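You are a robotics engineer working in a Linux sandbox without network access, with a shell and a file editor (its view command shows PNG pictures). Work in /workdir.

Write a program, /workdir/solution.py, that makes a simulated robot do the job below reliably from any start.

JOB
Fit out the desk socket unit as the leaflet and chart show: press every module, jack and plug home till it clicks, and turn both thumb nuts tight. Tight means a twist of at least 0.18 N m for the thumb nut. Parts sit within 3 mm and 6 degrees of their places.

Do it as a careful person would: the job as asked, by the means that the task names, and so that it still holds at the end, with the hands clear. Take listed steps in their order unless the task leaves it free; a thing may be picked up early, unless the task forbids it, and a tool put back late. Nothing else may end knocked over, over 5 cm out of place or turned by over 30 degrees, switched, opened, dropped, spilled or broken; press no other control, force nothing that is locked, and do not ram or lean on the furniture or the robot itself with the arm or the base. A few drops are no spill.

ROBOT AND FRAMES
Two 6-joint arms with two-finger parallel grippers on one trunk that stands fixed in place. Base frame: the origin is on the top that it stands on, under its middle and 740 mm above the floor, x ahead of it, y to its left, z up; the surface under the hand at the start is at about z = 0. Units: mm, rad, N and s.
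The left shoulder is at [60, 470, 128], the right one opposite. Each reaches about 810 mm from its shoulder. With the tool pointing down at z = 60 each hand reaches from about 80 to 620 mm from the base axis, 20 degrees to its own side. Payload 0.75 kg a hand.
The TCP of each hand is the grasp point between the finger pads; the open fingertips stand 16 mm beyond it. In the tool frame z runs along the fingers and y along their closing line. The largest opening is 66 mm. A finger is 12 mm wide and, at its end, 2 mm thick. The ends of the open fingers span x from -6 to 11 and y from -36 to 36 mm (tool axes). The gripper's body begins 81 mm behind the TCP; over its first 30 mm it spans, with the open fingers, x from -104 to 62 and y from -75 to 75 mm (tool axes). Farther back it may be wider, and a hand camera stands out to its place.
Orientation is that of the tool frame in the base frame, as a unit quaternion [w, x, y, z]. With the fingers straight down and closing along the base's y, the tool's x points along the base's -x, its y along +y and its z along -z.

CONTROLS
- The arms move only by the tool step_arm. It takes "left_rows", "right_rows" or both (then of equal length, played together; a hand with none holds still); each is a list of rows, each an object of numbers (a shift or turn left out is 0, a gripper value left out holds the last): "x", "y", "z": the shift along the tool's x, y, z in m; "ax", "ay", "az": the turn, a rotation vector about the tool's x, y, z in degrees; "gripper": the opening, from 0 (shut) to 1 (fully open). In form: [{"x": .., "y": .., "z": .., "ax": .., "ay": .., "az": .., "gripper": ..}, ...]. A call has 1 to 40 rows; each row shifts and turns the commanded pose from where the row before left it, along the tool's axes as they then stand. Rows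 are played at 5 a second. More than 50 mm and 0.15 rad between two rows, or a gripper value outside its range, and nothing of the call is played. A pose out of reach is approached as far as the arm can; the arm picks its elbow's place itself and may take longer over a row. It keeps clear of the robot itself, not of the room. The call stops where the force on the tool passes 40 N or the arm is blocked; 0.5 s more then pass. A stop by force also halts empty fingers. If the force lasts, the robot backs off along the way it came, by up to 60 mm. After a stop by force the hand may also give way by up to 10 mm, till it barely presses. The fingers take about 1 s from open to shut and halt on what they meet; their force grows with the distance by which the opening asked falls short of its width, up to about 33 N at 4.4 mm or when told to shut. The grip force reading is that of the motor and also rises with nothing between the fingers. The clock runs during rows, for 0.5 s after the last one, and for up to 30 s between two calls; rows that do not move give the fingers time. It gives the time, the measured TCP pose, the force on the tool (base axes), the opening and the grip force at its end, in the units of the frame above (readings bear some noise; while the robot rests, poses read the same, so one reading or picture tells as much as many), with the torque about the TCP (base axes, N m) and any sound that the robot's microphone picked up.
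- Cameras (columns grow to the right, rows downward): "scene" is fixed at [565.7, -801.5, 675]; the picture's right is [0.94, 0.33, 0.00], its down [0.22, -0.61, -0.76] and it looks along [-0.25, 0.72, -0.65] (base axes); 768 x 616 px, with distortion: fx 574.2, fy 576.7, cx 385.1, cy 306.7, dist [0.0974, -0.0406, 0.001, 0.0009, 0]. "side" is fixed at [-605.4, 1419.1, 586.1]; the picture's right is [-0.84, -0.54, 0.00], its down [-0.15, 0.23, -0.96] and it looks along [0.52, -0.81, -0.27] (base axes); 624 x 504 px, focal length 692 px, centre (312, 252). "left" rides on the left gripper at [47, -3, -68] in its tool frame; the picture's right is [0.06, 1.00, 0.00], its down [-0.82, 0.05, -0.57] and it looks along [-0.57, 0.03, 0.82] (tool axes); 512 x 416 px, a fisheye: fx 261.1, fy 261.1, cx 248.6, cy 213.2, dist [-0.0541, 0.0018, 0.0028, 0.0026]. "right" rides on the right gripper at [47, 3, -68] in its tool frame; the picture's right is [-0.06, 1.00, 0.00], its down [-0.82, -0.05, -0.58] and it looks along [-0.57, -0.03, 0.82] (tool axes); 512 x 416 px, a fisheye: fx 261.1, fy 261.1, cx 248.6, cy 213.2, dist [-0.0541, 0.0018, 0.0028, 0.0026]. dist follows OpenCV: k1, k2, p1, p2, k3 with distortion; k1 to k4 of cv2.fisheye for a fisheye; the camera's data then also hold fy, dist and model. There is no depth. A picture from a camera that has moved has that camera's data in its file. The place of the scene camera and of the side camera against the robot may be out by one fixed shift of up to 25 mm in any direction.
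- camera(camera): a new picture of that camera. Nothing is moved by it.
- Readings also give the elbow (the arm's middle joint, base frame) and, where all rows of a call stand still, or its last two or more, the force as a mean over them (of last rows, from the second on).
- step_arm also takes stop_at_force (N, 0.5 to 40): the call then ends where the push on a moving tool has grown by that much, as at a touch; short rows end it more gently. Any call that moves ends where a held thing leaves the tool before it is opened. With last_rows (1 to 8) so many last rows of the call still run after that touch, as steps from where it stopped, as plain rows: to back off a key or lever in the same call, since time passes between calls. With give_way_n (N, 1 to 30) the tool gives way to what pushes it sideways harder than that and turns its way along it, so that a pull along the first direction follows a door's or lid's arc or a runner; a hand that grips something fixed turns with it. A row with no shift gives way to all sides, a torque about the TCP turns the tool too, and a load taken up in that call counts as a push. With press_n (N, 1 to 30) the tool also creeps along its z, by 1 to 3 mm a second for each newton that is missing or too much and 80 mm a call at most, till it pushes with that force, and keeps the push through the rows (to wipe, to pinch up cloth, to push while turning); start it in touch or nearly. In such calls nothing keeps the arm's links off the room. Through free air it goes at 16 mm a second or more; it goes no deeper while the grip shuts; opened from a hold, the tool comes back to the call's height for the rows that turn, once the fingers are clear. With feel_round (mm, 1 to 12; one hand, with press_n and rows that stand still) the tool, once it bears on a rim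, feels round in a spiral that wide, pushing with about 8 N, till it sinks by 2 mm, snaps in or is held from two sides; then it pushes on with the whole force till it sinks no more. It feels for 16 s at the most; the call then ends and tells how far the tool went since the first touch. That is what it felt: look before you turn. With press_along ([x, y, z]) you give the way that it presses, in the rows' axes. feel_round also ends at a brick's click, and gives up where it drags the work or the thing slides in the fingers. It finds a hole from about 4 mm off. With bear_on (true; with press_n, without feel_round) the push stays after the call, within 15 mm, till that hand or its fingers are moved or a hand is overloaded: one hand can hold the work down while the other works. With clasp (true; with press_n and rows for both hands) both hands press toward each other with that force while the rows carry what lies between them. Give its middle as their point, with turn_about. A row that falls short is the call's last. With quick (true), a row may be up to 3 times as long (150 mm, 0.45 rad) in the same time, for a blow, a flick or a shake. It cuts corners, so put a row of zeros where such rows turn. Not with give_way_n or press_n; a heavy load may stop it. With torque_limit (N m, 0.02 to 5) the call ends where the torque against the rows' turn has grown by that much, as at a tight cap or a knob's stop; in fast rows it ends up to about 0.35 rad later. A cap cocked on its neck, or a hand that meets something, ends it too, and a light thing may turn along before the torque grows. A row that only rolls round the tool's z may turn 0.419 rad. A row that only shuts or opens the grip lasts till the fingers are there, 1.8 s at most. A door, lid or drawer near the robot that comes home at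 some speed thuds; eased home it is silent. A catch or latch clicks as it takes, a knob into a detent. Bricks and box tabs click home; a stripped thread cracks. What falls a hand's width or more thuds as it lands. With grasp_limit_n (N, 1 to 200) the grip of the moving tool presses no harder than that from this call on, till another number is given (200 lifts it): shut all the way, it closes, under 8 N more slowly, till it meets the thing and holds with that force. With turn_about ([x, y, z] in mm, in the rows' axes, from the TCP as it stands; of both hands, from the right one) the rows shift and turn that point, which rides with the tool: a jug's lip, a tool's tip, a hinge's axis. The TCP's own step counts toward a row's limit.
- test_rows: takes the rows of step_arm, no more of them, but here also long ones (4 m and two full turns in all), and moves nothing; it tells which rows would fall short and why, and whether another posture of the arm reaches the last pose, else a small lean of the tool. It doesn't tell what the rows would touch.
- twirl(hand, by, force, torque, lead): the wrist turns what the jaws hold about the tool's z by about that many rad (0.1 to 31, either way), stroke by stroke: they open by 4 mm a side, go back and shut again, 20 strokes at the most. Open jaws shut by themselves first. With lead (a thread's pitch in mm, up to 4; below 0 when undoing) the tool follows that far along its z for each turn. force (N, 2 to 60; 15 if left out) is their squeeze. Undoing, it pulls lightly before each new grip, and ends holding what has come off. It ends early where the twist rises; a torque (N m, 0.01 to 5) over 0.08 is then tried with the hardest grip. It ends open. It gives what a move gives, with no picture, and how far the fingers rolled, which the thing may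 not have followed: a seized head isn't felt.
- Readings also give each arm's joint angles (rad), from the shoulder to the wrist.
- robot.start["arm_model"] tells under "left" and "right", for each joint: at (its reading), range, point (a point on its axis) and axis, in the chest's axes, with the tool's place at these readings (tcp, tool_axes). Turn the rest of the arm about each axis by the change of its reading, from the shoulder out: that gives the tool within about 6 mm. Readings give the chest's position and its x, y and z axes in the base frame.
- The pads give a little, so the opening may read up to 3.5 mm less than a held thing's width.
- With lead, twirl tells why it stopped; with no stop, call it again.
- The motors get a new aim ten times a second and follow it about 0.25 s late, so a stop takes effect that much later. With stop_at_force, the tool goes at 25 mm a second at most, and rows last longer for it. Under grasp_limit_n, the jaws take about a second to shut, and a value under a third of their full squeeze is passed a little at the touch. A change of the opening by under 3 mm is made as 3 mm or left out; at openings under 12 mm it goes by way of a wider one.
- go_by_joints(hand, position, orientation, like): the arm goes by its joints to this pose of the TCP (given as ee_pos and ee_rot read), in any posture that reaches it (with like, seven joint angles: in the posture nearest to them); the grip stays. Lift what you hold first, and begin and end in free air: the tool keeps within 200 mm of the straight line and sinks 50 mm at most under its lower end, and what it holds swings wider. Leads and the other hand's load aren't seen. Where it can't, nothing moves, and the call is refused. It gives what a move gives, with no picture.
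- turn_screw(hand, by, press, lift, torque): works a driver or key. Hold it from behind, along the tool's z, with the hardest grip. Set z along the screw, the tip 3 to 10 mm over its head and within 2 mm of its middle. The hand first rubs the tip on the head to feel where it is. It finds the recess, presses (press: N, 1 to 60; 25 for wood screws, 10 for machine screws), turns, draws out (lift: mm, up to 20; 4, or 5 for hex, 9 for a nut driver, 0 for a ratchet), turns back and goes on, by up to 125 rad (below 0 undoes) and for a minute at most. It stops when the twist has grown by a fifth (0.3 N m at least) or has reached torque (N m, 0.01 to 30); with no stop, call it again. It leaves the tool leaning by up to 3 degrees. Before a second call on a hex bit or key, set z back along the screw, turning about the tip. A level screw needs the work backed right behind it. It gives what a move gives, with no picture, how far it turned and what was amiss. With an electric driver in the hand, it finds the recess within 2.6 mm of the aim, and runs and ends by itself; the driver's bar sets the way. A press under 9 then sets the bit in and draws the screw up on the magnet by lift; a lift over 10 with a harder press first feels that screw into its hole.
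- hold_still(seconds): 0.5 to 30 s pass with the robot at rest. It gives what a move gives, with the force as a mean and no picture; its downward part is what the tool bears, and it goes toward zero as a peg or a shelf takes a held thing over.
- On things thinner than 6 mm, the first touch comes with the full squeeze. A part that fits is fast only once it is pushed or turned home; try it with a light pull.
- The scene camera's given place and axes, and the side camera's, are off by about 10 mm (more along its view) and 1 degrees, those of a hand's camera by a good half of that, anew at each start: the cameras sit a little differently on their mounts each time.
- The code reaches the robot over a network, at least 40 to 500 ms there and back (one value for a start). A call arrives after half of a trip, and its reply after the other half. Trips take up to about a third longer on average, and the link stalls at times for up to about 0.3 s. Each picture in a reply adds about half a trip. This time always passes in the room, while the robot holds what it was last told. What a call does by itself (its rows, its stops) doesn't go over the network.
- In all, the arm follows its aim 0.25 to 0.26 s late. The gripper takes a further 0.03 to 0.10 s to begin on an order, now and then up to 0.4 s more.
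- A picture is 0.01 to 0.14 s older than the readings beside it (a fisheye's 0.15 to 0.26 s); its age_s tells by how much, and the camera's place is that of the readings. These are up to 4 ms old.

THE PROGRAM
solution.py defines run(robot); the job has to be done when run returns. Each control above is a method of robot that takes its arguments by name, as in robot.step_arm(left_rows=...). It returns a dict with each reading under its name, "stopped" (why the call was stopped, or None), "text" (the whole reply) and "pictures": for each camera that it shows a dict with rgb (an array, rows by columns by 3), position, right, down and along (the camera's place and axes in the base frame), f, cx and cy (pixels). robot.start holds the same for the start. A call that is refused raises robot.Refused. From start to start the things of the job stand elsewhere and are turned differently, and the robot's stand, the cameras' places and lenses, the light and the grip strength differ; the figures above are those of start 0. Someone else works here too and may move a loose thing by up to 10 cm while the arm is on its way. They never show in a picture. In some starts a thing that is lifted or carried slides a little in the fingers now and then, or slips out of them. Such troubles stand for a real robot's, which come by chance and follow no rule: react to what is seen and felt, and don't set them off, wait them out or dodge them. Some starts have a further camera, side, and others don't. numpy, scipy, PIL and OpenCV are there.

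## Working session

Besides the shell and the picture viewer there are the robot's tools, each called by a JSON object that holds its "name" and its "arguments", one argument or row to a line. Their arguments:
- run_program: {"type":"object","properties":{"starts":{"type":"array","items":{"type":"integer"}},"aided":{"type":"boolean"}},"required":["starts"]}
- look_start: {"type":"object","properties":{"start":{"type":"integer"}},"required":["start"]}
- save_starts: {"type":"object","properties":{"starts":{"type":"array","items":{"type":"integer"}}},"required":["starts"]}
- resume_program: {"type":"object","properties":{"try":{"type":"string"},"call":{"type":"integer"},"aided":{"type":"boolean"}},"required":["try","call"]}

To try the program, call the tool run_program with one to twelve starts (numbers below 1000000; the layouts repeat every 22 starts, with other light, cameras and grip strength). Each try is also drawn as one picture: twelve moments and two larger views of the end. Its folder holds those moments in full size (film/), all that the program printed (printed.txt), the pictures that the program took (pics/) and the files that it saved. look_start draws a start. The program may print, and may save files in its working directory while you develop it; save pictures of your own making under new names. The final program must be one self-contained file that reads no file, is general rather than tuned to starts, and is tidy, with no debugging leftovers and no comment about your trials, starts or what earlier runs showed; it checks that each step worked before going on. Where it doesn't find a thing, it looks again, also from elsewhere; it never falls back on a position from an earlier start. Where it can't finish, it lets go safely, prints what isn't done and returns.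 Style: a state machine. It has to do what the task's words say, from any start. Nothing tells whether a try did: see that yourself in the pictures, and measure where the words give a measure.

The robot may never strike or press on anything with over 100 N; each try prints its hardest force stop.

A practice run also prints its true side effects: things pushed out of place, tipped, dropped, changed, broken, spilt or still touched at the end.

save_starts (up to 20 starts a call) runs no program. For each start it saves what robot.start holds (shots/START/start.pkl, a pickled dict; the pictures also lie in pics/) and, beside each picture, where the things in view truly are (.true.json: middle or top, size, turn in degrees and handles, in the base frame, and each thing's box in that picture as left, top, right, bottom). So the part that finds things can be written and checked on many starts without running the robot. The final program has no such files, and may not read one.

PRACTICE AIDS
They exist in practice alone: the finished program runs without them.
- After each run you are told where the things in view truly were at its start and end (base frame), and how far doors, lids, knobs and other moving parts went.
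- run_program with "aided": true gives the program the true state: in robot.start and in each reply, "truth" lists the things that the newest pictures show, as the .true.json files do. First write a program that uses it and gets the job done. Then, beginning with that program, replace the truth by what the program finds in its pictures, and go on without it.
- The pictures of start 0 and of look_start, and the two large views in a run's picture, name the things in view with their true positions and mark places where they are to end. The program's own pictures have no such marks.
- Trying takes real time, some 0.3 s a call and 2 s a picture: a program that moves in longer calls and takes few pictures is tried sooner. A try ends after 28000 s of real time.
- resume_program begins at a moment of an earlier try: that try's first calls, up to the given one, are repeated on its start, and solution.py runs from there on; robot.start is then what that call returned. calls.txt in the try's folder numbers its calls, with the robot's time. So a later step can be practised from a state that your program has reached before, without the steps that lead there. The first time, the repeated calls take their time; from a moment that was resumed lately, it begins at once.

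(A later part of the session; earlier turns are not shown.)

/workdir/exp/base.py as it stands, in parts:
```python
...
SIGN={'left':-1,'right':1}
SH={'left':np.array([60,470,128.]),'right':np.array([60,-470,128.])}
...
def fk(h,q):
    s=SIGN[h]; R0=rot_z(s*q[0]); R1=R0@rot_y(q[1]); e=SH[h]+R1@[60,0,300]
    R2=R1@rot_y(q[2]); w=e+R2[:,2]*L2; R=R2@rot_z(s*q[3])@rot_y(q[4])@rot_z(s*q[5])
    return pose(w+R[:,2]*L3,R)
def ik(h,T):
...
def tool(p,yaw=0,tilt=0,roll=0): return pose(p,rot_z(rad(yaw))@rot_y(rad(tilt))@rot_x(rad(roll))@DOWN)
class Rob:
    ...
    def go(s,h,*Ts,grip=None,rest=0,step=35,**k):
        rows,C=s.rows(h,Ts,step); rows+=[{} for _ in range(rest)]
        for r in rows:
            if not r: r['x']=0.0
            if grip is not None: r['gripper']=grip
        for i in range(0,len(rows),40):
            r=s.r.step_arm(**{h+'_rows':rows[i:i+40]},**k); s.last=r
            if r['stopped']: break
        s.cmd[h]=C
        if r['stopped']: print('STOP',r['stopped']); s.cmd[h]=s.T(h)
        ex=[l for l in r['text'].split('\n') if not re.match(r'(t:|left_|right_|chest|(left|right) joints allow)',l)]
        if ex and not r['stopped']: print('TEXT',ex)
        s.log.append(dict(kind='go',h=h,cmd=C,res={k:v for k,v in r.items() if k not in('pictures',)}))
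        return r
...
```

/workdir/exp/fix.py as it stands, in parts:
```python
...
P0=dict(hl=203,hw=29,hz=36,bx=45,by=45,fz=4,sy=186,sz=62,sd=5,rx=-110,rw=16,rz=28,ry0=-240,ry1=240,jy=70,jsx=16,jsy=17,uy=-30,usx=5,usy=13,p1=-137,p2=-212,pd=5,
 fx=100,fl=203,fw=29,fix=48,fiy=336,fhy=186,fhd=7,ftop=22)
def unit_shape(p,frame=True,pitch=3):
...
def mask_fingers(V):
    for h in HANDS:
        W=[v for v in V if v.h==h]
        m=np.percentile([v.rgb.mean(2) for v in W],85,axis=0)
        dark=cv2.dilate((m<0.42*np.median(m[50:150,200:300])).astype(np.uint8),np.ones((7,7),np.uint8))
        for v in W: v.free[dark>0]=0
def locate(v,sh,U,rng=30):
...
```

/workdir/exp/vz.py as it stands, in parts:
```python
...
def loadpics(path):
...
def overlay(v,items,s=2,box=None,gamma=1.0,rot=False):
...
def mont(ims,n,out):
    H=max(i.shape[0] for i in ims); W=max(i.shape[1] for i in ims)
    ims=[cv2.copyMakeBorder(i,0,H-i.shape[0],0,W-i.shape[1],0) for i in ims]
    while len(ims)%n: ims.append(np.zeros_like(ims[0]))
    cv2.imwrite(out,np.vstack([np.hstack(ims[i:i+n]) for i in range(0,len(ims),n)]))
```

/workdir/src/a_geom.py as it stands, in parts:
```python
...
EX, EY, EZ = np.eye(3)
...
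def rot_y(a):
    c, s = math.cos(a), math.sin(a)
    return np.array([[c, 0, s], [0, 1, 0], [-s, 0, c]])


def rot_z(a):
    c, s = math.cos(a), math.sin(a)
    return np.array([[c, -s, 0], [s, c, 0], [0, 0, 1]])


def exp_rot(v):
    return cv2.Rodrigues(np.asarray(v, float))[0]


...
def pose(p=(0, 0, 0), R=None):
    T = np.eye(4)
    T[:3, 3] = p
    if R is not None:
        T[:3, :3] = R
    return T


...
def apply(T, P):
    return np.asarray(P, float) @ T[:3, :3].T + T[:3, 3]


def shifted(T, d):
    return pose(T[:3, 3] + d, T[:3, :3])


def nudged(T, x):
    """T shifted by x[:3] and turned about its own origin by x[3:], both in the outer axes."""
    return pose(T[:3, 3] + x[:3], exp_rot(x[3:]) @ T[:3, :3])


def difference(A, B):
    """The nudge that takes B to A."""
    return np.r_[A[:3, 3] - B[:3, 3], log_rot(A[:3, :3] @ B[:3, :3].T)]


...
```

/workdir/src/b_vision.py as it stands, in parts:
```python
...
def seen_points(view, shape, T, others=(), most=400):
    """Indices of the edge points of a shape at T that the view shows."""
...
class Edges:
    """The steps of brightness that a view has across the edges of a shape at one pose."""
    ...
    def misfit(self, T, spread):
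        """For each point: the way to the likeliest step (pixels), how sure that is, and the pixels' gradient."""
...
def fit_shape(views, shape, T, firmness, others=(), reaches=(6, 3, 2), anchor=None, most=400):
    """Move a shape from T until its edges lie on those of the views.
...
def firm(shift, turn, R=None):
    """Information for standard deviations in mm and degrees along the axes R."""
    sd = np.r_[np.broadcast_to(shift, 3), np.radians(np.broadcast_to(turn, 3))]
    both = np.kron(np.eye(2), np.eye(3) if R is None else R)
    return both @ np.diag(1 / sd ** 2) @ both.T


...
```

View /workdir/v/a.png

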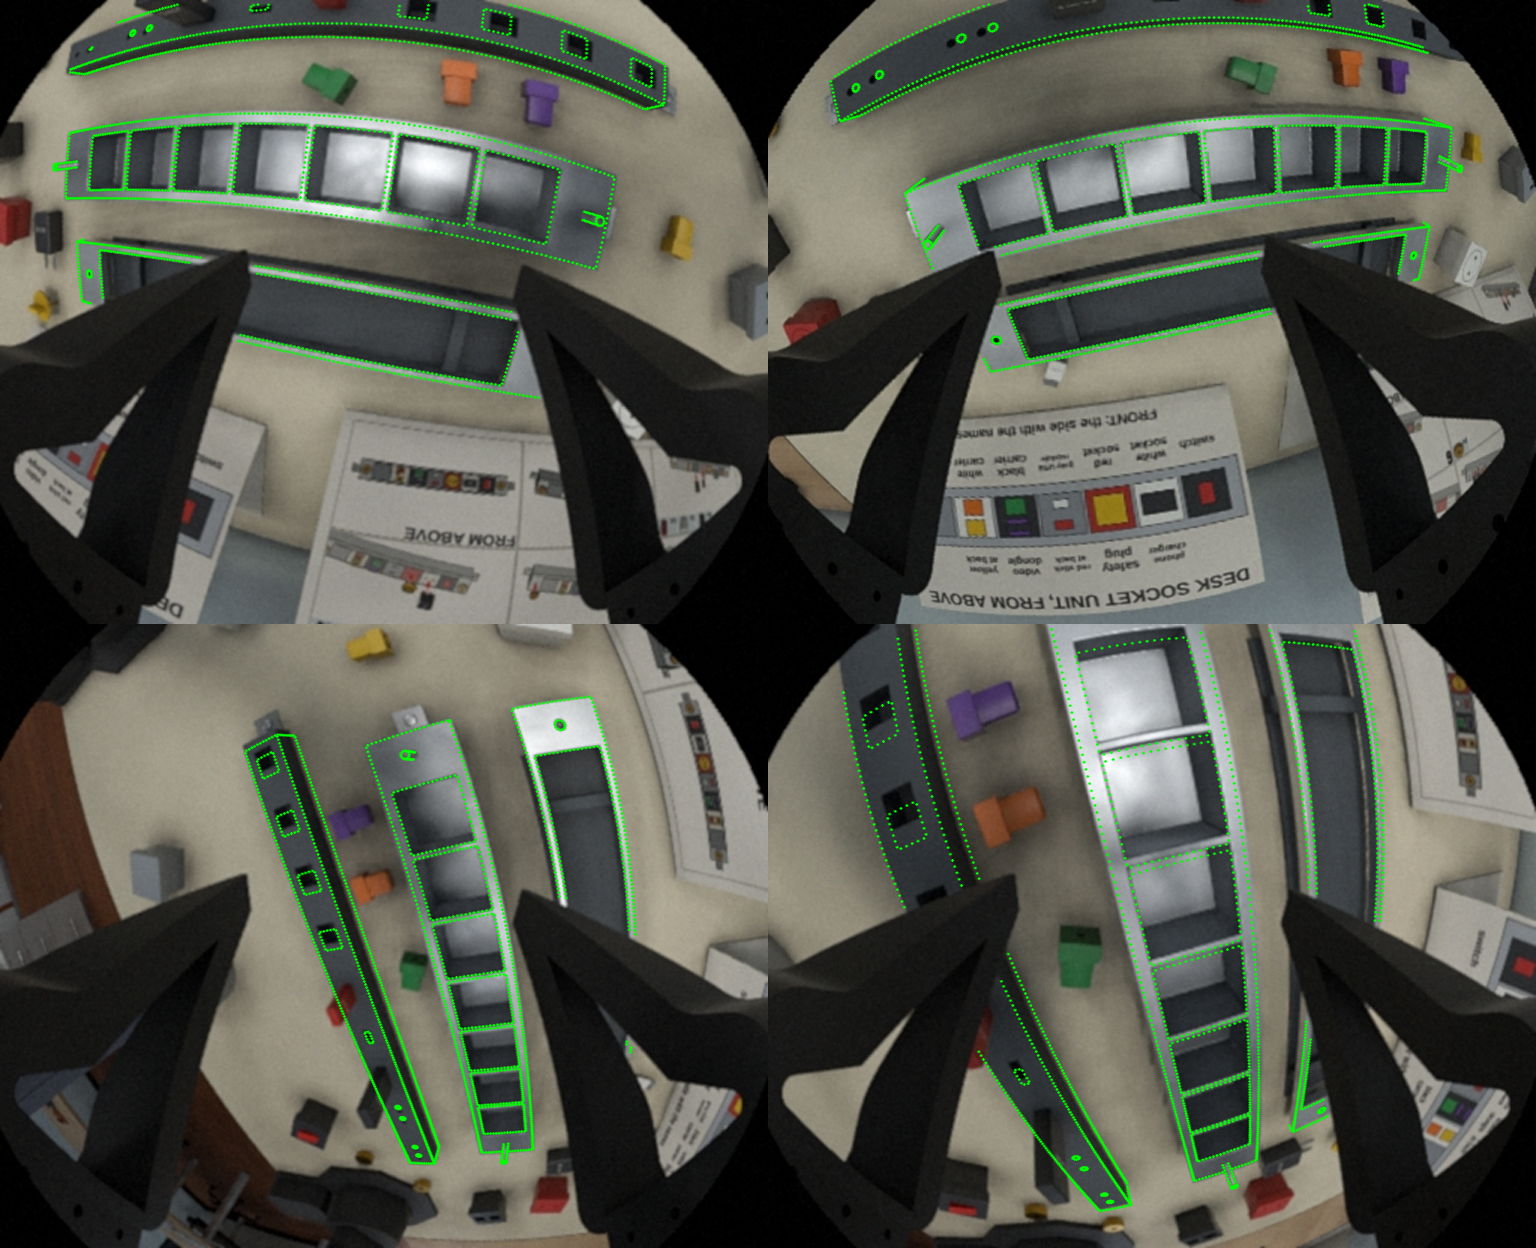

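```bash
cd /workdir; cat > exp/ba.py <<'EOF'
from vz import *
def bundle(build,P,free,obs,reaches=(5,4,3,2,2),firmness=None,most=1200,verbose=True):
    """obs: list of dict(views=[...],T=pose,others=...,firm=)"""
    P=dict(P); k=len(free)
    for reach in reaches:
        sh=build(P); D=[]
        for n in free:
            for eps in (1e-3,-1e-3):
                s2=build({**P,n:P[n]+eps})
                if len(s2.points)==len(sh.points): break
            D.append((s2.points-sh.points)/eps)
        D=np.array(D).reshape(k,-1,3)
        S=np.eye(k)*0.05; b=np.zeros(k); keep=[]
        for o in obs:
            f=fit_shape(o['views'],sh,o['T'],o.get('firm',firm(20,5)),o.get('others',()),reaches=(reach,),most=most,anchor=o.get('anchor')); o['T']=T=f.T; o['f']=f
            H=np.zeros((6+k,6+k)); g=np.zeros(6+k); H[:6,:6]=o.get('firm',firm(20,5))
            if 'anchor' in o: g[:6]=H[:6,:6]@difference(o['anchor'],T)
            for v in o['views']:
                idx=seen_points(v,sh,T,o.get('others',()),most)
                if len(idx)<6: continue
                e=Edges(v,sh,T,idx,reach); gap,tr,gr,Pw=e.misfit(T,max(reach*.5,.8))
                J=np.c_[gr,np.cross(Pw-T[:3,3],gr),np.einsum('knj,nj->nk',D[:,idx],gr@T[:3,:3])]; w=tr*e.weight
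                H+=J.T@(J*w[:,None]); g+=J.T@(gap*w)
            Hi=np.linalg.inv(H[:6,:6]); S+=H[6:,6:]-H[6:,:6]@Hi@H[:6,6:]; b+=g[6:]-H[6:,:6]@Hi@g[:6]; keep.append((Hi,H[:6,6:],g[:6]))
        d=np.linalg.solve(S,b)*1.0
        for o,(Hi,B,g) in zip(obs,keep): o['T']=nudged(o['T'],Hi@(g-B@d))
        for n,x in zip(free,d): P[n]+=x
    sd=np.sqrt(np.diag(np.linalg.inv(S)))
    if verbose: print('score %.3f'%np.mean([o['f'].score for o in obs]),' '.join('%s=%.2f(%.2f)'%(n,P[n],s) for n,s in zip(free,sd)))
    return P
EOF
cat > exp/fix2.py <<'EOF'
from fix import *
from ba import *
out=pickle.load(open('exp/fix0.pkl','rb')); obs=[]
for run,U in (('004_start10',pose((295,-65,0))),('004_start0',pose((345,-15,0)))):
    V=loadpics(f'runs/{run}/log.pkl'); mask_fingers(V)
    for v,(T,sc,seen) in zip(V,out[run]):
        v.T=T
        if sc>0.5 and seen>450: obs.append(dict(views=[v],T=U))
print(len(obs))
P=dict(P0,rz=25,ry0=-244,ry1=238,p1=-141,p2=-216)
free=[k for k in P if k not in('fl','ftop')]
P=bundle(unit_shape,P,free,obs,reaches=(6,6,5,5,4,4,3,3))
P=bundle(unit_shape,P,free,obs,reaches=(3,2,2,2))
pickle.dump(P,open('exp/unitP.pkl','wb'))
sh=unit_shape(P)
mont([overlay(o['views'][0],[(sh,o['T'])],1.5) for o in obs[3::11][:4]],2,'v/a.png')
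EOF
cd /workdir; time PYTHONPATH=exp python3 exp/fix2.py
```

```text
Traceback (most recent call last):
  File "/workdir/exp/fix2.py", line 1, in <module>
    from fix import *
  File "/workdir/exp/fix.py", line 1, in <module>
    from vz import *
  File "/workdir/exp/vz.py", line 2, in <module>
    from base import *
  File "/workdir/exp/base.py", line 2, in <module>
    from a_geom import *
  File "/workdir/src/a_geom.py", line 4, in <module>
    import cv2
ModuleNotFoundError: No module named 'cv2'

real	0m0.047s
user	0m0.037s
sys	0m0.008s
```

```bash
cd /workdir; echo $PYTHONPATH; time python3 exp/fix2.py
```

```text
37
score 0.779 hl=202.45(0.06) hw=30.04(0.02) hz=37.23(0.08) bx=44.35(0.04) by=44.38(0.04) fz=4.00(4.47) sy=186.48(0.07) sz=61.32(0.17) sd=4.20(0.08) rx=-110.05(0.04) rw=16.00(0.02) rz=23.05(0.10) ry0=-244.78(0.10) ry1=244.99(0.16) jy=75.17(0.07) jsx=15.53(0.09) jsy=16.85(0.10) uy=-29.93(0.14) usx=5.78(0.16) usy=15.03(0.26) p1=-142.16(0.09) p2=-217.09(0.10) pd=0.05(0.08) fx=100.06(0.07) fw=29.22(0.03) fix=47.82(0.05) fiy=336.02(0.13) fhy=186.16(0.10) fhd=5.69(0.14)
score 0.735 hl=202.45(0.06) hw=30.03(0.02) hz=37.28(0.08) bx=44.26(0.04) by=44.32(0.04) fz=4.00(4.47) sy=186.57(0.08) sz=61.31(0.18) sd=3.98(0.10) rx=-110.04(0.04) rw=15.97(0.02) rz=23.12(0.10) ry0=-244.77(0.11) ry1=245.00(0.16) jy=75.18(0.07) jsx=15.55(0.10) jsy=16.88(0.11) uy=-29.92(0.14) usx=5.79(0.16) usy=15.04(0.28) p1=-142.23(0.09) p2=-217.15(0.10) pd=0.00(0.09) fx=100.09(0.07) fw=29.25(0.03) fix=47.84(0.06) fiy=336.05(0.13) fhy=186.18(0.11) fhd=5.68(0.14)
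real	0m30.422s
user	0m36.676s
sys	0m0.711s
```

```bash
cd /workdir; cat > exp/fix3.py <<'EOF'
from fix import *
P=dict(P0,hl=202.6,hw=30,hz=37.2,bx=44.3,by=44.3,sy=186.3,sz=61.3,sd=4.6,rz=23,ry0=-245,ry1=245,jy=75,jsx=15.6,jsy=16.9,usx=5.6,usy=14.5,p1=-142.3,p2=-217.3,pd=5.5,fw=29.1,fix=47.9,fiy=336,fhy=186.2,fhd=6)
sh=unit_shape(P)
if __name__=='__main__':
    out={}
    for run,U in (('004_start10',pose((295,-65,0))),('004_start0',pose((345,-15,0)))):
        V=loadpics(f'runs/{run}/log.pkl'); mask_fingers(V); out[run]=[]
        for i,v in enumerate(V):
            f=locate(v,sh,U); 
            v.T=U@inv(f.T)@v.T0; del v.maps
            f=fit_shape([v],sh,U,firm(30,6),reaches=(3,2),most=1000); v.T=U@inv(f.T)@v.T
            prev=v.e['res']
            out[run].append(dict(h=v.h,T=v.T,T0=v.T0,q=v.q,tcp=v.tcp,score=f.score,seen=f.seen,info=f.information,U=U,F=prev[v.h+'_ft_force'],tq=prev[v.h+'_torque'],cmd=v.e['cmd']))
        print(' '.join('%.2f'%o['score'] for o in out[run]))
    pickle.dump(out,open('exp/fix3.pkl','wb'))
EOF
python3 exp/fix3.py
cat > exp/kin.py <<'EOF'
from vz import *
from scipy.optimize import least_squares
def chain(h,q):
    s=SIGN[h]; R0=rot_z(s*q[0]); R1=R0@rot_y(q[1]); e=SH[h]+R1@[60,0,300]
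    R2=R1@rot_y(q[2]); w=e+R2[:,2]*L2; R3=R2@rot_z(s*q[3]); R=R3@rot_y(q[4])@rot_z(s*q[5])
    pts=np.array([SH[h],SH[h],e,w,w,w]); ax=np.array([s*EZ,R0[:,1],R0[:,1],s*R2[:,2],R3[:,1],s*R[:,2]])
    return pts,ax,pose(w+R[:,2]*L3,R)
def grav(h,q):
    pts,ax,T=chain(h,q)
    ms=[(0.8,pts[1]*.3+pts[2]*.7,1),(1.0,pts[2]*.45+pts[3]*.55,2),(0.9,apply(T,[-10,0,-110]),5)]
    return np.array([sum(m*9.81e-3*np.cross(c-pts[j],-EZ)@ax[j] for m,c,l in ms if l>=j) for j in range(6)])
def fitk(O,h,use):
    M0=inv(O[0]['tcp'])@O[0]['T0']
    qs=[ik(h,o['tcp']) for o in O]; 
    qs=[ik(h,o['T0']@inv(M0)) for o in O]
    for q,o in zip(qs,O):
        if abs(q[3]-o['q'][3])>2: q[3]-=np.sign(q[3])*np.pi; q[4]*=-1; q[5]-=np.sign(q[5])*np.pi
    G=[grav(h,q) for q in qs]
    def model(x,q,g,o):
        dq=x[:6]*use['off']+x[6:12]*g*use['sag']+x[24:30]*(q-np.mean(qs,0))*use['gain']+x[30:36]*np.sign(ik(h,o['cmd'])-q)*use['lash']
        T=fk(h,q+dq)@pose(x[12:15]*100*use['mount'],exp_rot(x[15:18]*use['mount']))@M0
        return pose(SH[h]+x[18:21]*100*use['base'],exp_rot(x[21:24]*use['base']))@pose(-SH[h])@T
    def res(x):
        r=[difference(o['T'],model(x,q,g,o))*np.r_[1,1,1,200,200,200] for q,g,o in zip(qs,G,O)]
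        return np.r_[np.ravel(r),x*3]
    s=least_squares(res,np.zeros(36),loss='soft_l1',f_scale=.5); r=s.fun[:-36].reshape(-1,6)
    print(h,len(O),[k for k in use if use[k]],'med abs',np.median(np.abs(r),0),'rms %.2f'%r.std())
    x=s.x
    print('   off',np.degrees(x[:6]),'sag',np.degrees(x[6:12]),'mount',x[12:15]*100,np.degrees(x[15:18]))
    if use['base'] or use['gain'] or use['lash']: print('   base',x[18:21]*100,np.degrees(x[21:24]),'gain',np.degrees(x[24:30]),'lash',np.degrees(x[30:36]))
    return r
if __name__=='__main__':
  out=pickle.load(open('exp/fix3.pkl','rb'))
  for run in out:
    for h in HANDS:
        O=[o for o in out[run] if o['h']==h and o['score']>0.6 and o['seen']>500 and ik(h,o['cmd']) is not None]
        for u in (['off','mount'],['off','mount','sag'],['off','mount','sag','base','gain','lash']):
            fitk(O,h,{k:k in u for k in ['off','sag','mount','base','gain','lash']})
EOF
python3 exp/kin.py
```

```text
0.67 0.61 0.72 0.63 0.73 0.55 0.66 0.67 0.54 0.73 0.77 0.76 0.69 0.66 0.77 0.70 0.69 0.65 0.73 0.75 0.76 0.73 0.67 0.64 0.76 0.75 0.61 0.72 0.71 0.73 0.59 0.73 0.71 0.76 0.63 0.56 0.66 0.80 0.78 0.74 0.71 0.76 0.76 0.73 0.76 0.76 0.75 0.75 0.72 0.72 0.68 0.68
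0.74 0.79 0.67 0.81 0.81 0.80 0.25 0.79 0.32 0.29 0.28 0.53 0.65 0.71 0.72 0.48 0.73 0.83 0.75 0.73 0.74 0.74 0.70 0.66 0.26 0.45 0.78 0.79 0.76 0.69 0.80 0.74 0.74 0.68 0.79 0.76 0.76 0.58 0.56 0.71 0.80 0.77 0.73 0.75 0.82 0.81 0.74 0.75 0.75 0.74 0.74 0.74
left 20 ['off', 'mount'] med abs [0.34 0.63 0.35 0.38 0.33 0.1 ] rms 0.61
   off [-1.01  0.02 -0.24  1.02  1.34  0.33] sag [ 0.  0. -0. -0. -0. -0.] mount [-0.2  -2.3   3.11] [ 0.31  0.07 -0.33]
left 20 ['off', 'sag', 'mount'] med abs [0.35 0.72 0.27 0.38 0.33 0.09] rms 0.57
   off [-1.01  0.37  0.06  1.01  1.28  0.33] sag [ 0.   -0.04 -0.06 -0.05 -0.23 -0.53] mount [-0.16 -2.24  2.8 ] [ 0.31  0.07 -0.33]
left 20 ['off', 'sag', 'mount', 'base', 'gain', 'lash'] med abs [0.12 0.16 0.1  0.1  0.08 0.11] rms 0.23
   off [-0.13 -0.83  0.63  1.01  1.7   0.68] sag [ 0.    0.06 -0.19  0.31  0.37 -0.15] mount [-0.16 -2.39  3.12] [ 0.34 -0.03 -0.68]
   base [ 6.43  0.9  -2.75] [-0.06  0.05  0.13] gain [ 0.06 -0.34  0.05  0.18  0.11 -0.02] lash [ 0.01 -0.01  0.02  0.01  0.    0.03]
right 24 ['off', 'mount'] med abs [0.34 0.47 0.51 0.32 0.32 0.14] rms 0.52
   off [ 0.61 -0.6   0.93 -0.45 -1.32 -0.61] sag [-0.  0.  0. -0. -0.  0.] mount [-2.7   3.27  1.37] [-0.32  0.02 -0.61]
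right 24 ['off', 'sag', 'mount'] med abs [0.31 0.54 0.39 0.27 0.34 0.18] rms 0.48
   off [ 0.62 -0.97  0.64 -0.46 -1.26 -0.6 ] sag [ 0.    0.05  0.06 -0.11  0.05 -0.44] mount [-2.74  3.27  1.8 ] [-0.31  0.05 -0.6 ]
right 24 ['off', 'sag', 'mount', 'base', 'gain', 'lash'] med abs [0.19 0.16 0.21 0.1  0.12 0.1 ] rms 0.24
   off [ 0.03  0.76  0.07 -0.19 -1.15 -0.9 ] sag [ 0.   -0.13  0.09 -0.1  -0.2   0.32] mount [-2.89  3.06 -0.05] [-0.31  0.07 -0.9 ]
   base [-3.19  0.1  -2.21] [ 0.03 -0.44  0.03] gain [-0.05  0.79 -0.07  0.    0.07 -0.03] lash [-0.   -0.   -0.   -0.01 -0.   -0.01]
left 17 ['off', 'mount'] med abs [0.35 0.39 0.6  0.23 0.26 0.25] rms 0.69
   off [ 0.9   0.52 -0.26 -3.42  0.94  0.02] sag [ 0. -0. -0.  0. -0. -0.] mount [-1.57  0.42  0.41] [-0.06  0.13 -0.02]
left 17 ['off', 'sag', 'mount'] med abs [0.4  0.34 0.49 0.26 0.18 0.3 ] rms 0.67
   off [ 0.89  0.7  -1.5  -3.41  0.93  0.01] sag [-0.   -0.02  0.29 -0.05 -0.22  2.05] mount [-1.57  0.41  0.28] [-0.07  0.14 -0.01]
left 17 ['off', 'sag', 'mount', 'base', 'gain', 'lash'] med abs [0.09 0.1  0.08 0.12 0.09 0.04] rms 0.40
   off [ 0.39  0.52 -0.2  -2.69  0.94 -0.08] sag [ 0.   -0.01  0.16  0.21 -0.01 -1.61] mount [-1.57  0.12 -0.39] [-0.04  0.06  0.08]
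   base [ 3.61 -2.19 -2.15] [-0.19 -0.99 -0.39] gain [0.25 0.29 0.19 0.02 0.28 0.02] lash [ 0.   -0.01  0.01  0.01  0.02 -0.  ]
right 24 ['off', 'mount'] med abs [0.45 0.58 0.93 0.34 0.27 0.17] rms 0.73
   off [ 0.45 -0.95  1.38  0.27 -1.9  -1.92] sag [ 0.  0.  0. -0. -0. -0.] mount [-3.54  0.   -1.97] [ 0.36  0.17 -1.92]
right 24 ['off', 'sag', 'mount'] med abs [0.48 0.63 0.29 0.33 0.23 0.17] rms 0.65
   off [ 0.45 -1.71  1.89  0.27 -1.78 -1.92] sag [ 0.    0.09 -0.14  0.14  0.33 -0.57] mount [-3.58 -0.03 -1.24] [ 0.36  0.2  -1.92]
right 24 ['off', 'sag', 'mount', 'base', 'gain', 'lash'] med abs [0.26 0.17 0.1  0.13 0.16 0.1 ] rms 0.23
   off [-0.05  0.14  0.44  0.66 -1.38 -2.21] sag [-0.    0.04 -0.12 -0.04 -0.12  1.56] mount [-3.68 -0.1  -4.36] [ 0.35  0.18 -2.21]
   base [-4.99 -2.14 -3.14] [ 0.13 -0.63 -0.05] gain [-0.02 -0.19  0.12 -0.01  0.12 -0.01] lash [0.02 0.01 0.   0.01 0.   0.02]
```

```bash
cd /workdir; sed -i "s/('plug',165,5,25)/('plug',151,-9,25)/g; s/('nut',125,-160,12),('nut2',185,-355,12)/('nut',121,-142,12),('nut2',200,-340,12)/; s/tool(\[290,75,215\],yaw)/tool([290,110,215],yaw)/; s/((290,-60,150),-25)/((290,-75,150),-35)/" solution.py
```

```text
(no output)
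```

{"name": "run_program", "arguments": {
  "starts": [0,22],
  "aided": true
}}

```text
start 0: the program ran to its end; ended at 597 s after 287 calls; force stops 0; side effects: none; picture: runs/005_start0/film.png
truly, at the start (base frame, mm): top frame middle [445.0, -15.0, 17.0], turned -90.0 degrees; switch module middle [444.0, -270.0, 24.0], turned -92.0 degrees; socket module middle [434.0, 233.0, 21.0], turned 162.0 degrees; socket module middle [464.0, -457.0, 21.0], turned 51.0 degrees; charging module middle [73.0, 151.0, 21.0], turned -139.0 degrees; jack carrier middle [453.0, -371.0, 21.0], turned -135.0 degrees; jack carrier middle [415.0, 333.0, 21.0], turned 125.0 degrees; blank module middle [104.0, 253.0, 21.0], turned -152.0 degrees; network jack middle [339.0, 371.0, 9.0], turned 66.0 degrees; video jack middle [292.0, 197.0, 9.0], turned 101.0 degrees; network jack middle [198.0, 174.0, 9.0], turned 64.0 degrees; audio jack middle [142.0, -95.0, 9.0], turned -145.0 degrees; memory stick middle [235.0, 5.0, 40.0], turned -90.0 degrees; receiver dongle middle [283.0, -248.0, 4.0], turned 116.0 degrees; video dongle middle [235.0, -95.0, 50.0], turned -90.0 degrees; phone charger middle [322.0, -352.0, 12.0], turned 32.0 degrees
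truly, at the end (base frame, mm): top frame middle [445.0, -15.0, 17.0], turned -90.0 degrees; switch module middle [444.0, -270.0, 24.0], turned -92.0 degrees; socket module middle [434.0, 233.0, 21.0], turned 162.0 degrees; socket module middle [464.0, -457.0, 21.0], turned 51.0 degrees; charging module middle [73.0, 151.0, 21.0], turned -139.0 degrees; jack carrier middle [453.0, -371.0, 21.0], turned -135.0 degrees; jack carrier middle [415.0, 333.0, 21.0], turned 125.0 degrees; blank module middle [104.0, 253.0, 21.0], turned -152.0 degrees; network jack middle [339.0, 371.0, 9.0], turned 66.0 degrees; video jack middle [292.0, 197.0, 9.0], turned 101.0 degrees; network jack middle [198.0, 174.0, 9.0], turned 64.0 degrees; audio jack middle [142.0, -95.0, 9.0], turned -145.0 degrees; memory stick middle [235.0, 5.0, 40.0], turned -90.0 degrees; receiver dongle middle [283.0, -248.0, 4.0], turned 116.0 degrees; video dongle middle [235.0, -95.0, 50.0], turned -90.0 degrees; phone charger middle [322.0, -352.0, 12.0], turned 32.0 degrees
['right hand out of reach, approached as far as the arm can: row 1 (row 1: joint 5 at its end (1 is at the shoulder); short by 30.0 mm and 0.0 rad)']
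TEXT ["right hand out of reach, approached as far as the arm can: row 2 (row 2: the arm would meet the robot's body; short by 14.0 mm and 0.087 rad)"]
TEXT ['right hand out of reach, approached as far as the arm can: row 2 (row 2: joint 5 at its end (1 is at the shoulder); short by 13.0 mm and 0.087 rad)']
TEXT ["right hand out of reach, approached as far as the arm can: row 2 (row 2: the arm would meet the robot's body; short by 14.0 mm and 0.087 rad)"]
TEXT ['right hand out of reach, approached as far as the arm can: row 2 (row 2: joint 5 at its end (1 is at the shoulder); short by 13.0 mm and 0.087 rad)']
TEXT ["right hand out of reach, approached as far as the arm can: row 2 (row 2: the arm would meet the robot's body; short by 14.0 mm and 0.087 rad)"]
TEXT ['right hand out of reach, approached as far as the arm can: row 2 (row 2: joint 5 at its end (1 is at the shoulder); short by 13.0 mm and 0.087 rad)']
TEXT ["right hand out of reach, approached as far as the arm can: row 2 (row 2: the arm would meet the robot's body; short by 14.0 mm and 0.087 rad)"]
TEXT ['right hand out of reach, approached as far as the arm can: row 2 (row 2: joint 5 at its end (1 is at the shoulder); short by 12.0 mm and 0.087 rad)']
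TEXT ["right hand out of reach, approached as far as the arm can: row 2 (row 2: the arm would meet the robot's body; short by 14.0 mm and 0.087 rad)"]
TEXT ['right hand out of reach, approached as far as the arm can: row 2 (row 2: joint 5 at its end (1 is at the shoulder); short by 12.0 mm and 0.087 rad)']
TEXT ["right hand out of reach, approached as far as the arm can: row 2 (row 2: the arm would meet the robot's body; short by 14.0 mm and 0.087 rad)"]
TEXT ['right hand out of reach, approached as far as the arm can: row 2 (row 2: joint 5 at its end (1 is at the shoulder); short by 13.0 mm and 0.087 rad)']
TEXT ["right hand out of reach, approached as far as the arm can: row 2 (row 2: the arm would meet the robot's body; short by 14.0 mm and 0.087 rad)"]
TEXT ['right hand out of reach, approached as far as the arm can: row 2 (row 2: joint 5 at its end (1 is at the shoulder); short by 13.0 mm and 0.087 rad)']
TEXT ["right hand out of reach, approached as far as the arm can: row 2 (row 2: the arm would meet the robot's body; short by 15.0 mm and 0.087 rad)"]
real 471.63536524772644 1798241252.6176417

start 22: the program ran to its end; ended at 499 s after 287 calls; force stops 0; side effects: none; picture: runs/005_start22/film.png
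truly, at the start (base frame, mm): top frame middle [445.0, -15.0, 17.0], turned -90.0 degrees; switch module middle [444.0, -270.0, 24.0], turned -92.0 degrees; socket module middle [434.0, 233.0, 21.0], turned 162.0 degrees; socket module middle [465.0, -457.0, 21.0], turned 51.0 degrees; charging module middle [72.0, 151.0, 21.0], turned -139.0 degrees; jack carrier middle [453.0, -371.0, 21.0], turned -135.0 degrees; jack carrier middle [415.0, 333.0, 21.0], turned 125.0 degrees; blank module middle [103.0, 253.0, 21.0], turned -152.0 degrees; network jack middle [339.0, 371.0, 9.0], turned 66.0 degrees; video jack middle [292.0, 197.0, 9.0], turned 101.0 degrees; network jack middle [198.0, 174.0, 9.0], turned 64.0 degrees; audio jack middle [142.0, -95.0, 9.0], turned -145.0 degrees; memory stick middle [235.0, 5.0, 40.0], turned -90.0 degrees; receiver dongle middle [284.0, -248.0, 4.0], turned 116.0 degrees; video dongle middle [235.0, -95.0, 50.0], turned -90.0 degrees; phone charger middle [323.0, -351.0, 12.0], turned 32.0 degrees
truly, at the end (base frame, mm): top frame middle [445.0, -15.0, 17.0], turned -90.0 degrees; switch module middle [444.0, -270.0, 24.0], turned -92.0 degrees; socket module middle [476.0, 268.0, 21.0], turned 163.0 degrees; socket module middle [465.0, -457.0, 21.0], turned 51.0 degrees; charging module middle [72.0, 151.0, 21.0], turned -139.0 degrees; jack carrier middle [453.0, -371.0, 21.0], turned -135.0 degrees; jack carrier middle [415.0, 333.0, 21.0], turned 125.0 degrees; blank module middle [103.0, 253.0, 21.0], turned -152.0 degrees; network jack middle [339.0, 371.0, 9.0], turned 66.0 degrees; video jack middle [292.0, 197.0, 9.0], turned 101.0 degrees; network jack middle [198.0, 174.0, 9.0], turned 64.0 degrees;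 audio jack middle [142.0, -95.0, 9.0], turned -145.0 degrees; memory stick middle [235.0, 5.0, 40.0], turned -90.0 degrees; receiver dongle middle [284.0, -248.0, 4.0], turned 116.0 degrees; video dongle middle [235.0, -95.0, 50.0], turned -90.0 degrees; phone charger middle [323.0, -351.0, 12.0], turned 32.0 degrees
roached as far as the arm can: row 2 (row 2: joint 5, 6 at its end (1 is at the shoulder); short by 2.0 mm and 0.105 rad)']
TEXT ['right hand out of reach, approached as far as the arm can: row 3 (row 3: joint 6 at its end (1 is at the shoulder); short by 2.0 mm and 0.087 rad)']
TEXT ['right hand out of reach, approached as far as the arm can: row 2 (row 2: joint 6 at its end (1 is at the shoulder); short by 2.0 mm and 0.122 rad)']
TEXT ['right hand out of reach, approached as far as the arm can: row 2 (row 2: joint 6 at its end (1 is at the shoulder); short by 1.0 mm and 0.105 rad)']
TEXT ['right hand out of reach, approached as far as the arm can: row 2 (row 2: joint 6 at its end (1 is at the shoulder); short by 2.0 mm and 0.105 rad)']
TEXT ['right hand out of reach, approached as far as the arm can: row 11 (row 11: joint 6 at its end (1 is at the shoulder); short by 2.0 mm and 0.105 rad)']
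TEXT ["right hand out of reach, approached as far as the arm can: row 32 (row 32: the arm would meet the robot's body; short by 14.0 mm and 0.122 rad)"]
TEXT ["right hand out of reach, approached as far as the arm can: row 2 (row 2: the arm would meet the robot's body; short by 1.0 mm and 0.105 rad)"]
TEXT ['right hand out of reach, approached as far as the arm can: row 7 (row 7: joint 6 at its end (1 is at the shoulder); short by 3.0 mm and 0.07 rad)']
TEXT ['right hand out of reach, approached as far as the arm can: row 2 (row 2: joint 6 at its end (1 is at the shoulder); short by 2.0 mm and 0.105 rad)']
TEXT ['right hand out of reach, approached as far as the arm can: row 1 (row 1: joint 5, 6 at its end (1 is at the shoulder); short by 12.0 mm and 0.0 rad)']
TEXT ['right hand out of reach, approached as far as the arm can: row 2 (row 2: joint 5, 6 at its end (1 is at the shoulder); short by 2.0 mm and 0.105 rad)']
TEXT ['right hand out of reach, approached as far as the arm can: row 2 (row 2: joint 5, 6 at its end (1 is at the shoulder); short by 2.0 mm and 0.122 rad)']
TEXT ['right hand out of reach, approached as far as the arm can: row 1 (row 1: joint 5, 6 at its end (1 is at the shoulder); short by 24.0 mm and 0.0 rad)']
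TEXT ["left hand out of reach, approached as far as the arm can: row 7 (row 7: the arm would meet the robot's body; short by 26.0 mm and 0.0 rad)"]
TEXT ['right hand out of reach, approached as far as the arm can: row 1 (row 1: joint 5, 6 at its end (1 is at the shoulder); short by 30.0 mm and 0.0 rad)']
real 422.599538564682 1798241251.972858
```

```bash
cd /workdir; head -c 700 runs/005_start0/printed.txt; python3 - <<'EOF'
import sys; sys.path.insert(0,'/workdir/exp')
from vz import *
V=loadpics('runs/005_start22/log.pkl')
print([(i,v.h[0],v.tag,int(norm(v.tcp[:3,3]-v.e['cmd'][:3,3]))) for i,v in enumerate(V)])
ims=[]
for i,v in enumerate(V):
    if v.h=='left' and v.tag in('yellow','purple','orange','plug','stick'):
        im=cv2.resize(v.rgb[70:230,170:330,::-1],None,fx=2,fy=2,interpolation=cv2.INTER_CUBIC); cv2.putText(im,str(i),(2,14),0,.5,(0,255,255)); ims.append(im)
mont(ims,5,'v/a.png')
EOF
```

```text
TEXT ["left hand out of reach, approached as far as the arm can: row 1 (row 1: the arm would meet the robot's body; short by 2.0 mm and 0.122 rad)"]
TEXT ["left hand out of reach, approached as far as the arm can: row 3 (row 3: the arm would meet the robot's body; short by 2.0 mm and 0.122 rad)"]
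TEXT ["left hand out of reach, approached as far as the arm can: row 2 (row 2: the arm would meet the robot's body; short by 2.0 mm and 0.122 rad)"]
TEXT ["left hand out of reach, approached as far as the arm can: row 2 (row 2: the arm would meet the robot's body; short by 2.0 mm and 0.122 rad)"]
TEXT ["left hand out of reach, approached as far as the arm can: row 3 (row 3: the arm would meet the ro[(0, 'l', 'cal', 5), (1, 'l', 'cal', 4), (2, 'l', 'cal', 2), (3, 'l', 'cal', 1), (4, 'l', 'cal', 3), (5, 'l', 'cal', 2), (6, 'l', 'wsocket', 5), (7, 'l', 'wsocket', 7), (8, 'l', 'wsocket', 4), (9, 'l', 'wsocket', 1), (10, 'l', 'wsocket', 2), (11, 'l', 'wcarrier', 3), (12, 'l', 'wcarrier', 5), (13, 'l', 'wcarrier', 2), (14, 'l', 'wcarrier', 1), (15, 'l', 'wcarrier', 2), (16, 'l', 'yellow', 4), (17, 'l', 'yellow', 2), (18, 'l', 'yellow', 1), (19, 'l', 'yellow', 2), (20, 'l', 'yellow', 2), (21, 'l', 'purple', 4), (22, 'l', 'purple', 4), (23, 'l', 'purple', 4), (24, 'l', 'purple', 2), (25, 'l', 'purple', 0), (26, 'l', 'orange', 4), (27, 'l', 'orange', 3), (28, 'l', 'orange', 3), (29, 'l', 'orange', 3), (30, 'l', 'orange', 2), (31, 'l', 'usb', 61), (32, 'l', 'usb', 64), (33, 'l', 'usb', 60), (34, 'l', 'usb', 58), (35, 'l', 'usb', 62), (36, 'l', 'stick', 209), (37, 'l', 'stick', 220), (38, 'l', 'stick', 230), (39, 'l', 'stick', 224), (40, 'l', 'stick', 212), (41, 'l', 'plug', 219), (42, 'l', 'plug', 211), (43, 'l', 'plug', 199), (44, 'l', 'fingers', 184), (45, 'l', 'fingers', 184), (46, 'l', 'fingers', 184), (47, 'l', 'fingers', 184), (48, 'l', 'fingers', 184), (49, 'l', 'fingers', 184), (50, 'r', 'cal', 4), (51, 'r', 'cal', 3), (52, 'r', 'cal', 4), (53, 'r', 'cal', 3), (54, 'r', 'cal', 6), (55, 'r', 'cal', 1), (56, 'r', 'green', 84), (57, 'r', 'green', 84), (58, 'r', 'green', 89),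 (59, 'r', 'green', 83), (60, 'r', 'nut', 188), (61, 'r', 'nut', 183), (62, 'r', 'nut', 188), (63, 'r', 'nut', 197), (64, 'r', 'nut', 198), (65, 'r', 'nut2', 266), (66, 'r', 'nut2', 260), (67, 'r', 'nut2', 263), (68, 'r', 'nut2', 267), (69, 'r', 'nut2', 273), (70, 'r', 'receiver', 267), (71, 'r', 'receiver', 263), (72, 'r', 'receiver', 261), (73, 'r', 'receiver', 265), (74, 'r', 'receiver', 268), (75, 'r', 'charger', 294), (76, 'r', 'charger', 310), (77, 'r', 'charger', 308), (78, 'r', 'charger', 294), (79, 'r', 'charger', 292), (80, 'r', 'switch', 350), (81, 'r', 'switch', 360), (82, 'r', 'switch', 341), (83, 'r', 'switch', 353), (84, 'r', 'switch', 347), (85, 'r', 'bcarrier', 267), (86, 'r', 'bcarrier', 271), (87, 'r', 'bcarrier', 270), (88, 'r', 'bcarrier', 286), (89, 'r', 'bcarrier', 278), (90, 'r', 'rsocket', 224), (91, 'r', 'rsocket', 228), (92, 'r', 'rsocket', 226), (93, 'r', 'rsocket', 241), (94, 'r', 'rsocket', 236), (95, 'r', 'video', 454), (96, 'r', 'video', 461), (97, 'r', 'video', 463), (98, 'r', 'video', 466), (99, 'r', 'video', 467), (100, 'r', 'stud', 519), (101, 'r', 'stud', 536), (102, 'r', 'stud', 534), (103, 'r', 'stud', 521), (104, 'r', 'stud', 515), (105, 'r', 'plug', 518), (106, 'r', 'plug', 526), (107, 'r', 'plug', 530), (108, 'r', 'fingers', 433), (109, 'r', 'fingers', 433), (110, 'r', 'fingers', 433), (111, 'r', 'fingers', 434), (112, 'r', 'fingers', 434), (113, 'r', 'fingers', 434), (114, 'r', 'other', 478), (115, 'r', 'other', 496), (116, 'r', 'other', 480), (117, 'r', 'other', 496), (118, 'r', 'other', 478), (119, 'r', 'other', 496), (120, 'r', 'other', 481), (121, 'r', 'other', 495), (122, 'r', 'other', 479), (123, 'r', 'other', 496), (124, 'r', 'other', 479), (125, 'r', 'other', 496), (126, 'r', 'other', 478), (127, 'r', 'other', 495), (128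, 'r', 'other', 479), (129, 'r', 'other', 495)]
```

View /workdir/v/a.png

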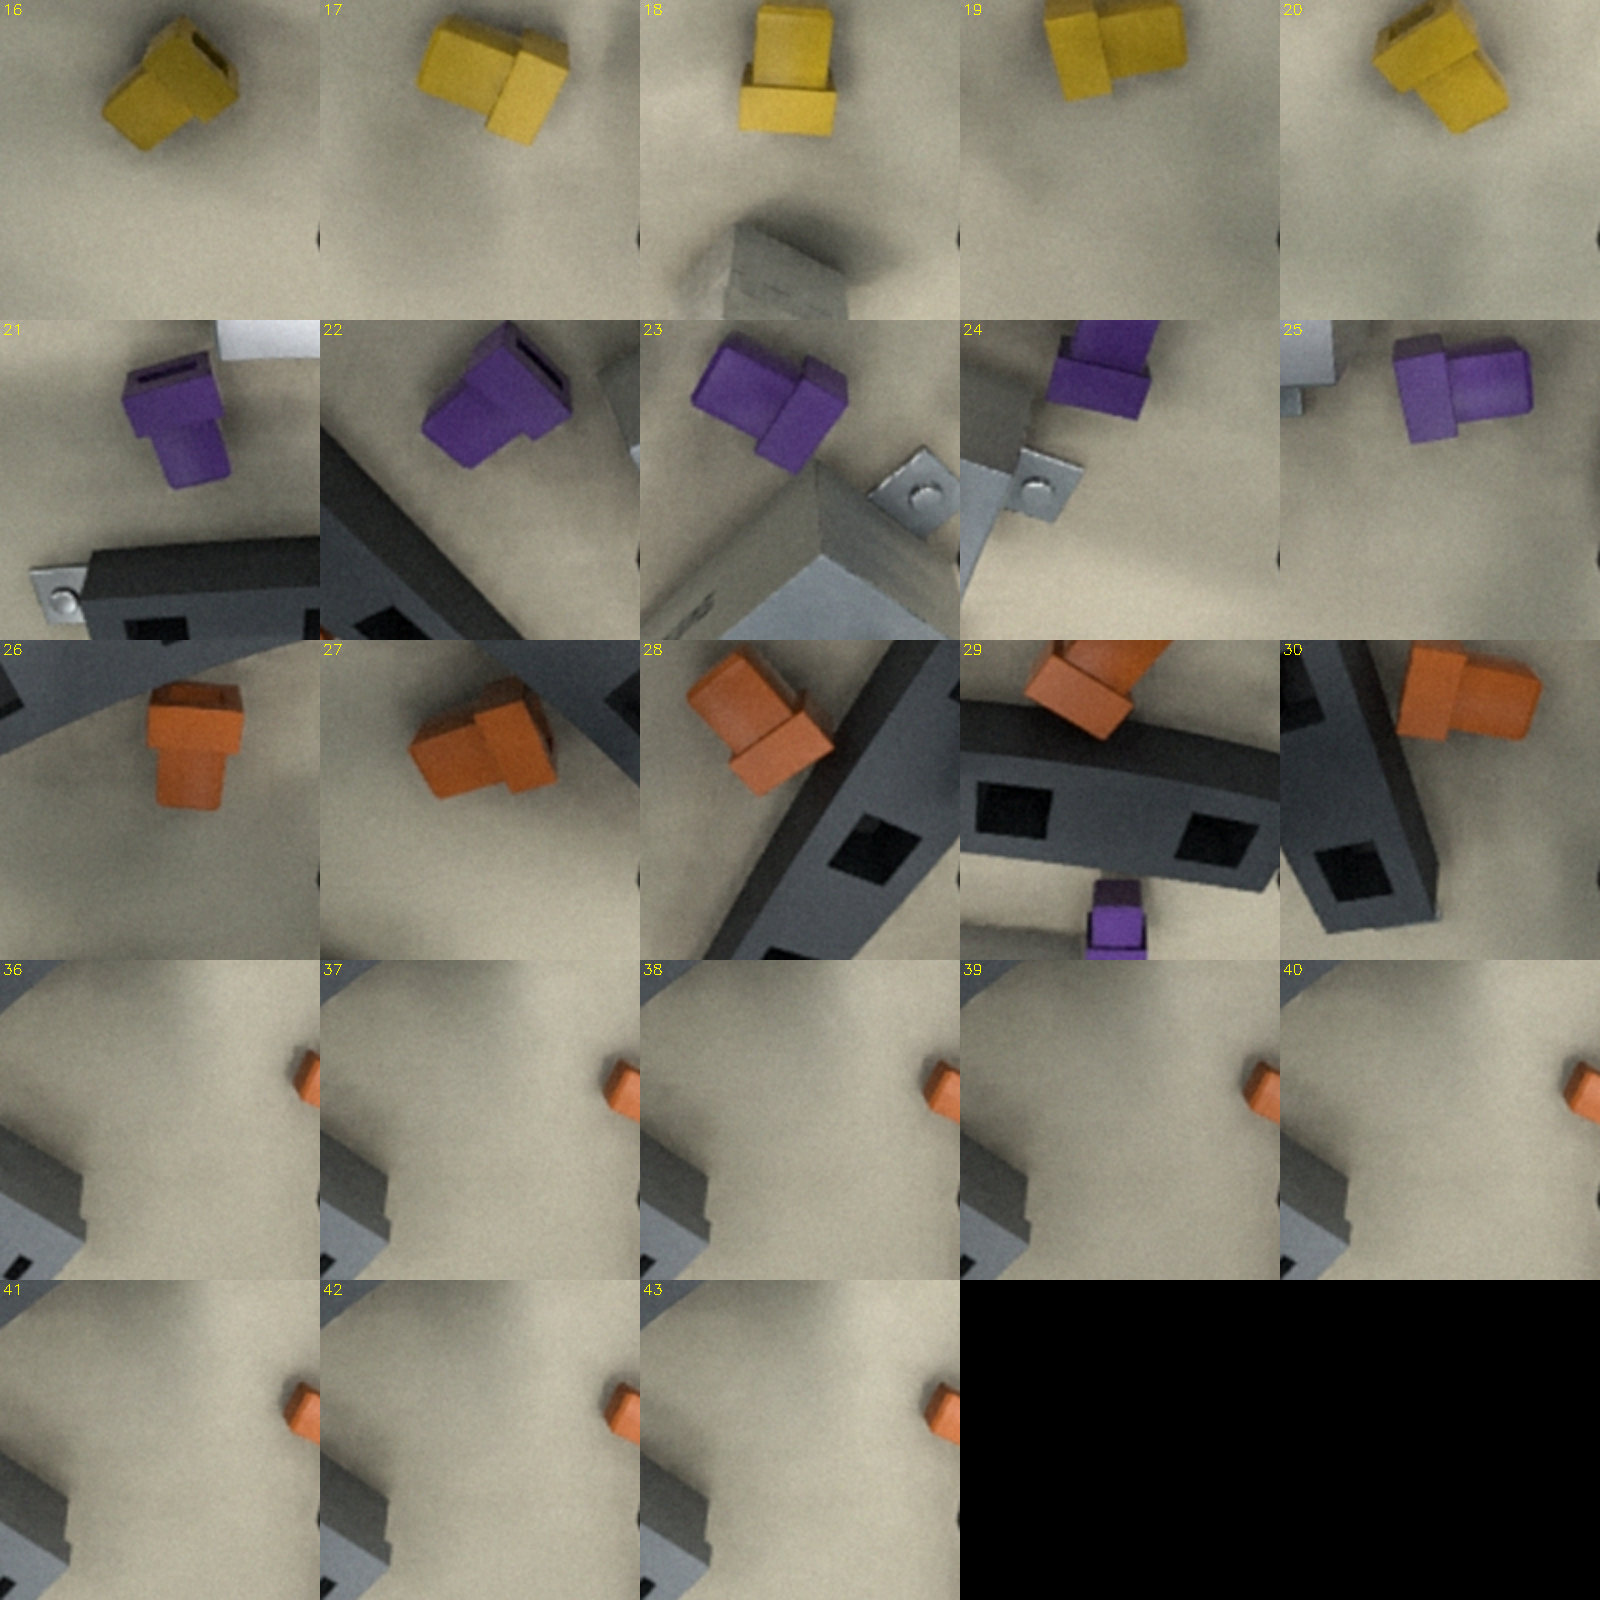

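```bash
cd /workdir; python3 - <<'EOF'
s=open('exp/base.py').read()
s=s.replace("""            if r['stopped']: break
        s.cmd[h]=C
""","""            if r['stopped'] or 'out of reach' in r['text']: break
        s.cmd[h]=C
        if 'out of reach' in r['text']: s.cmd[h]=s.T(h); s.bad=True
""")
s=s.replace("if ex and not r['stopped']: print('TEXT',ex)","if ex and not r['stopped']: print('TEXT',h,C[:3,3].round(),ex)")
s+='''
def test(s,h,*Ts):
    q=ik(h,s.cmd[h]); P=[]
    for T in Ts:
        q1=ik(h,T); n=max(1,int(np.ceil(np.abs(q1-q).max()/0.5))); P+=[fk(h,q+(q1-q)*i/n) for i in range(1,n+1)]; q=q1
    rows,C=s.rows(h,P,1000,10)
    try: r=s.r.test_rows(**{h+'_rows':rows})
    except s.r.Refused as e: return 'REFUSED '+str(e)
    return r['text']
Rob.test=test
def way(s,h,T,z=150):
    C=s.cmd[h]; a=shifted(C,EZ*max(0,z-C[2,3])); b=shifted(T,EZ*max(0,z-T[2,3]))
    return [x for x in (a,b) if okq(ik(h,x),0)]+[T]
Rob.way=way
'''
open('exp/base.py','w').write(s)
EOF
cat > solution.py <<'EOF'
import sys; sys.path.insert(0,'/workdir/exp')
from base import *
def run(robot):
    R=Rob(robot); t0=time.time()
    R.hop('right',tool([300,-400,250]))
    R.hop('left',tool([300,250,150],-40))
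    for T in [tool([300,200,100]),tool([104,200,80],-220,-8),tool([104,200,80],-80),tool([100,100,80],-80),tool([100,100,80],-180),tool([60,100,30],-90),tool([150,400,40],-30)]:
        t=time.time(); print(repr(R.test('left',T)),round(time.time()-t,2))
    r=robot.go_by_joints(hand='left',position=[320,200,160],orientation=[0,0,1,0]); print(r['text'][:150],r['text'][-200:])
    R.last=r; R.cmd['left']=tool([320,200,160])
    r=R.go('left',tool([320,200,150]),tool([320,200,160])); print(r['left_ee_pos'],r['t'])
    R.hop('left',tool([300,250,150],-40))
    rng=np.random.default_rng(robot.start['left_ee_pos'][0].__int__()); D=[]
    while len(D)<500:
        T=tool([rng.uniform(-30,330),rng.uniform(-60,620),rng.choice([15,40,70,120,200])],rng.uniform(-180,180),rng.choice([0,0,rng.uniform(-40,40)]))
        q=ik('left',T)
        if not okq(q) or q[4]<.3: continue
        D.append((T,R.test('left',T)))
    pickle.dump((R.cmd,D),open('reach.pkl','wb'))
    print('real',time.time()-t0)
EOF
```

```text
(no output)
```

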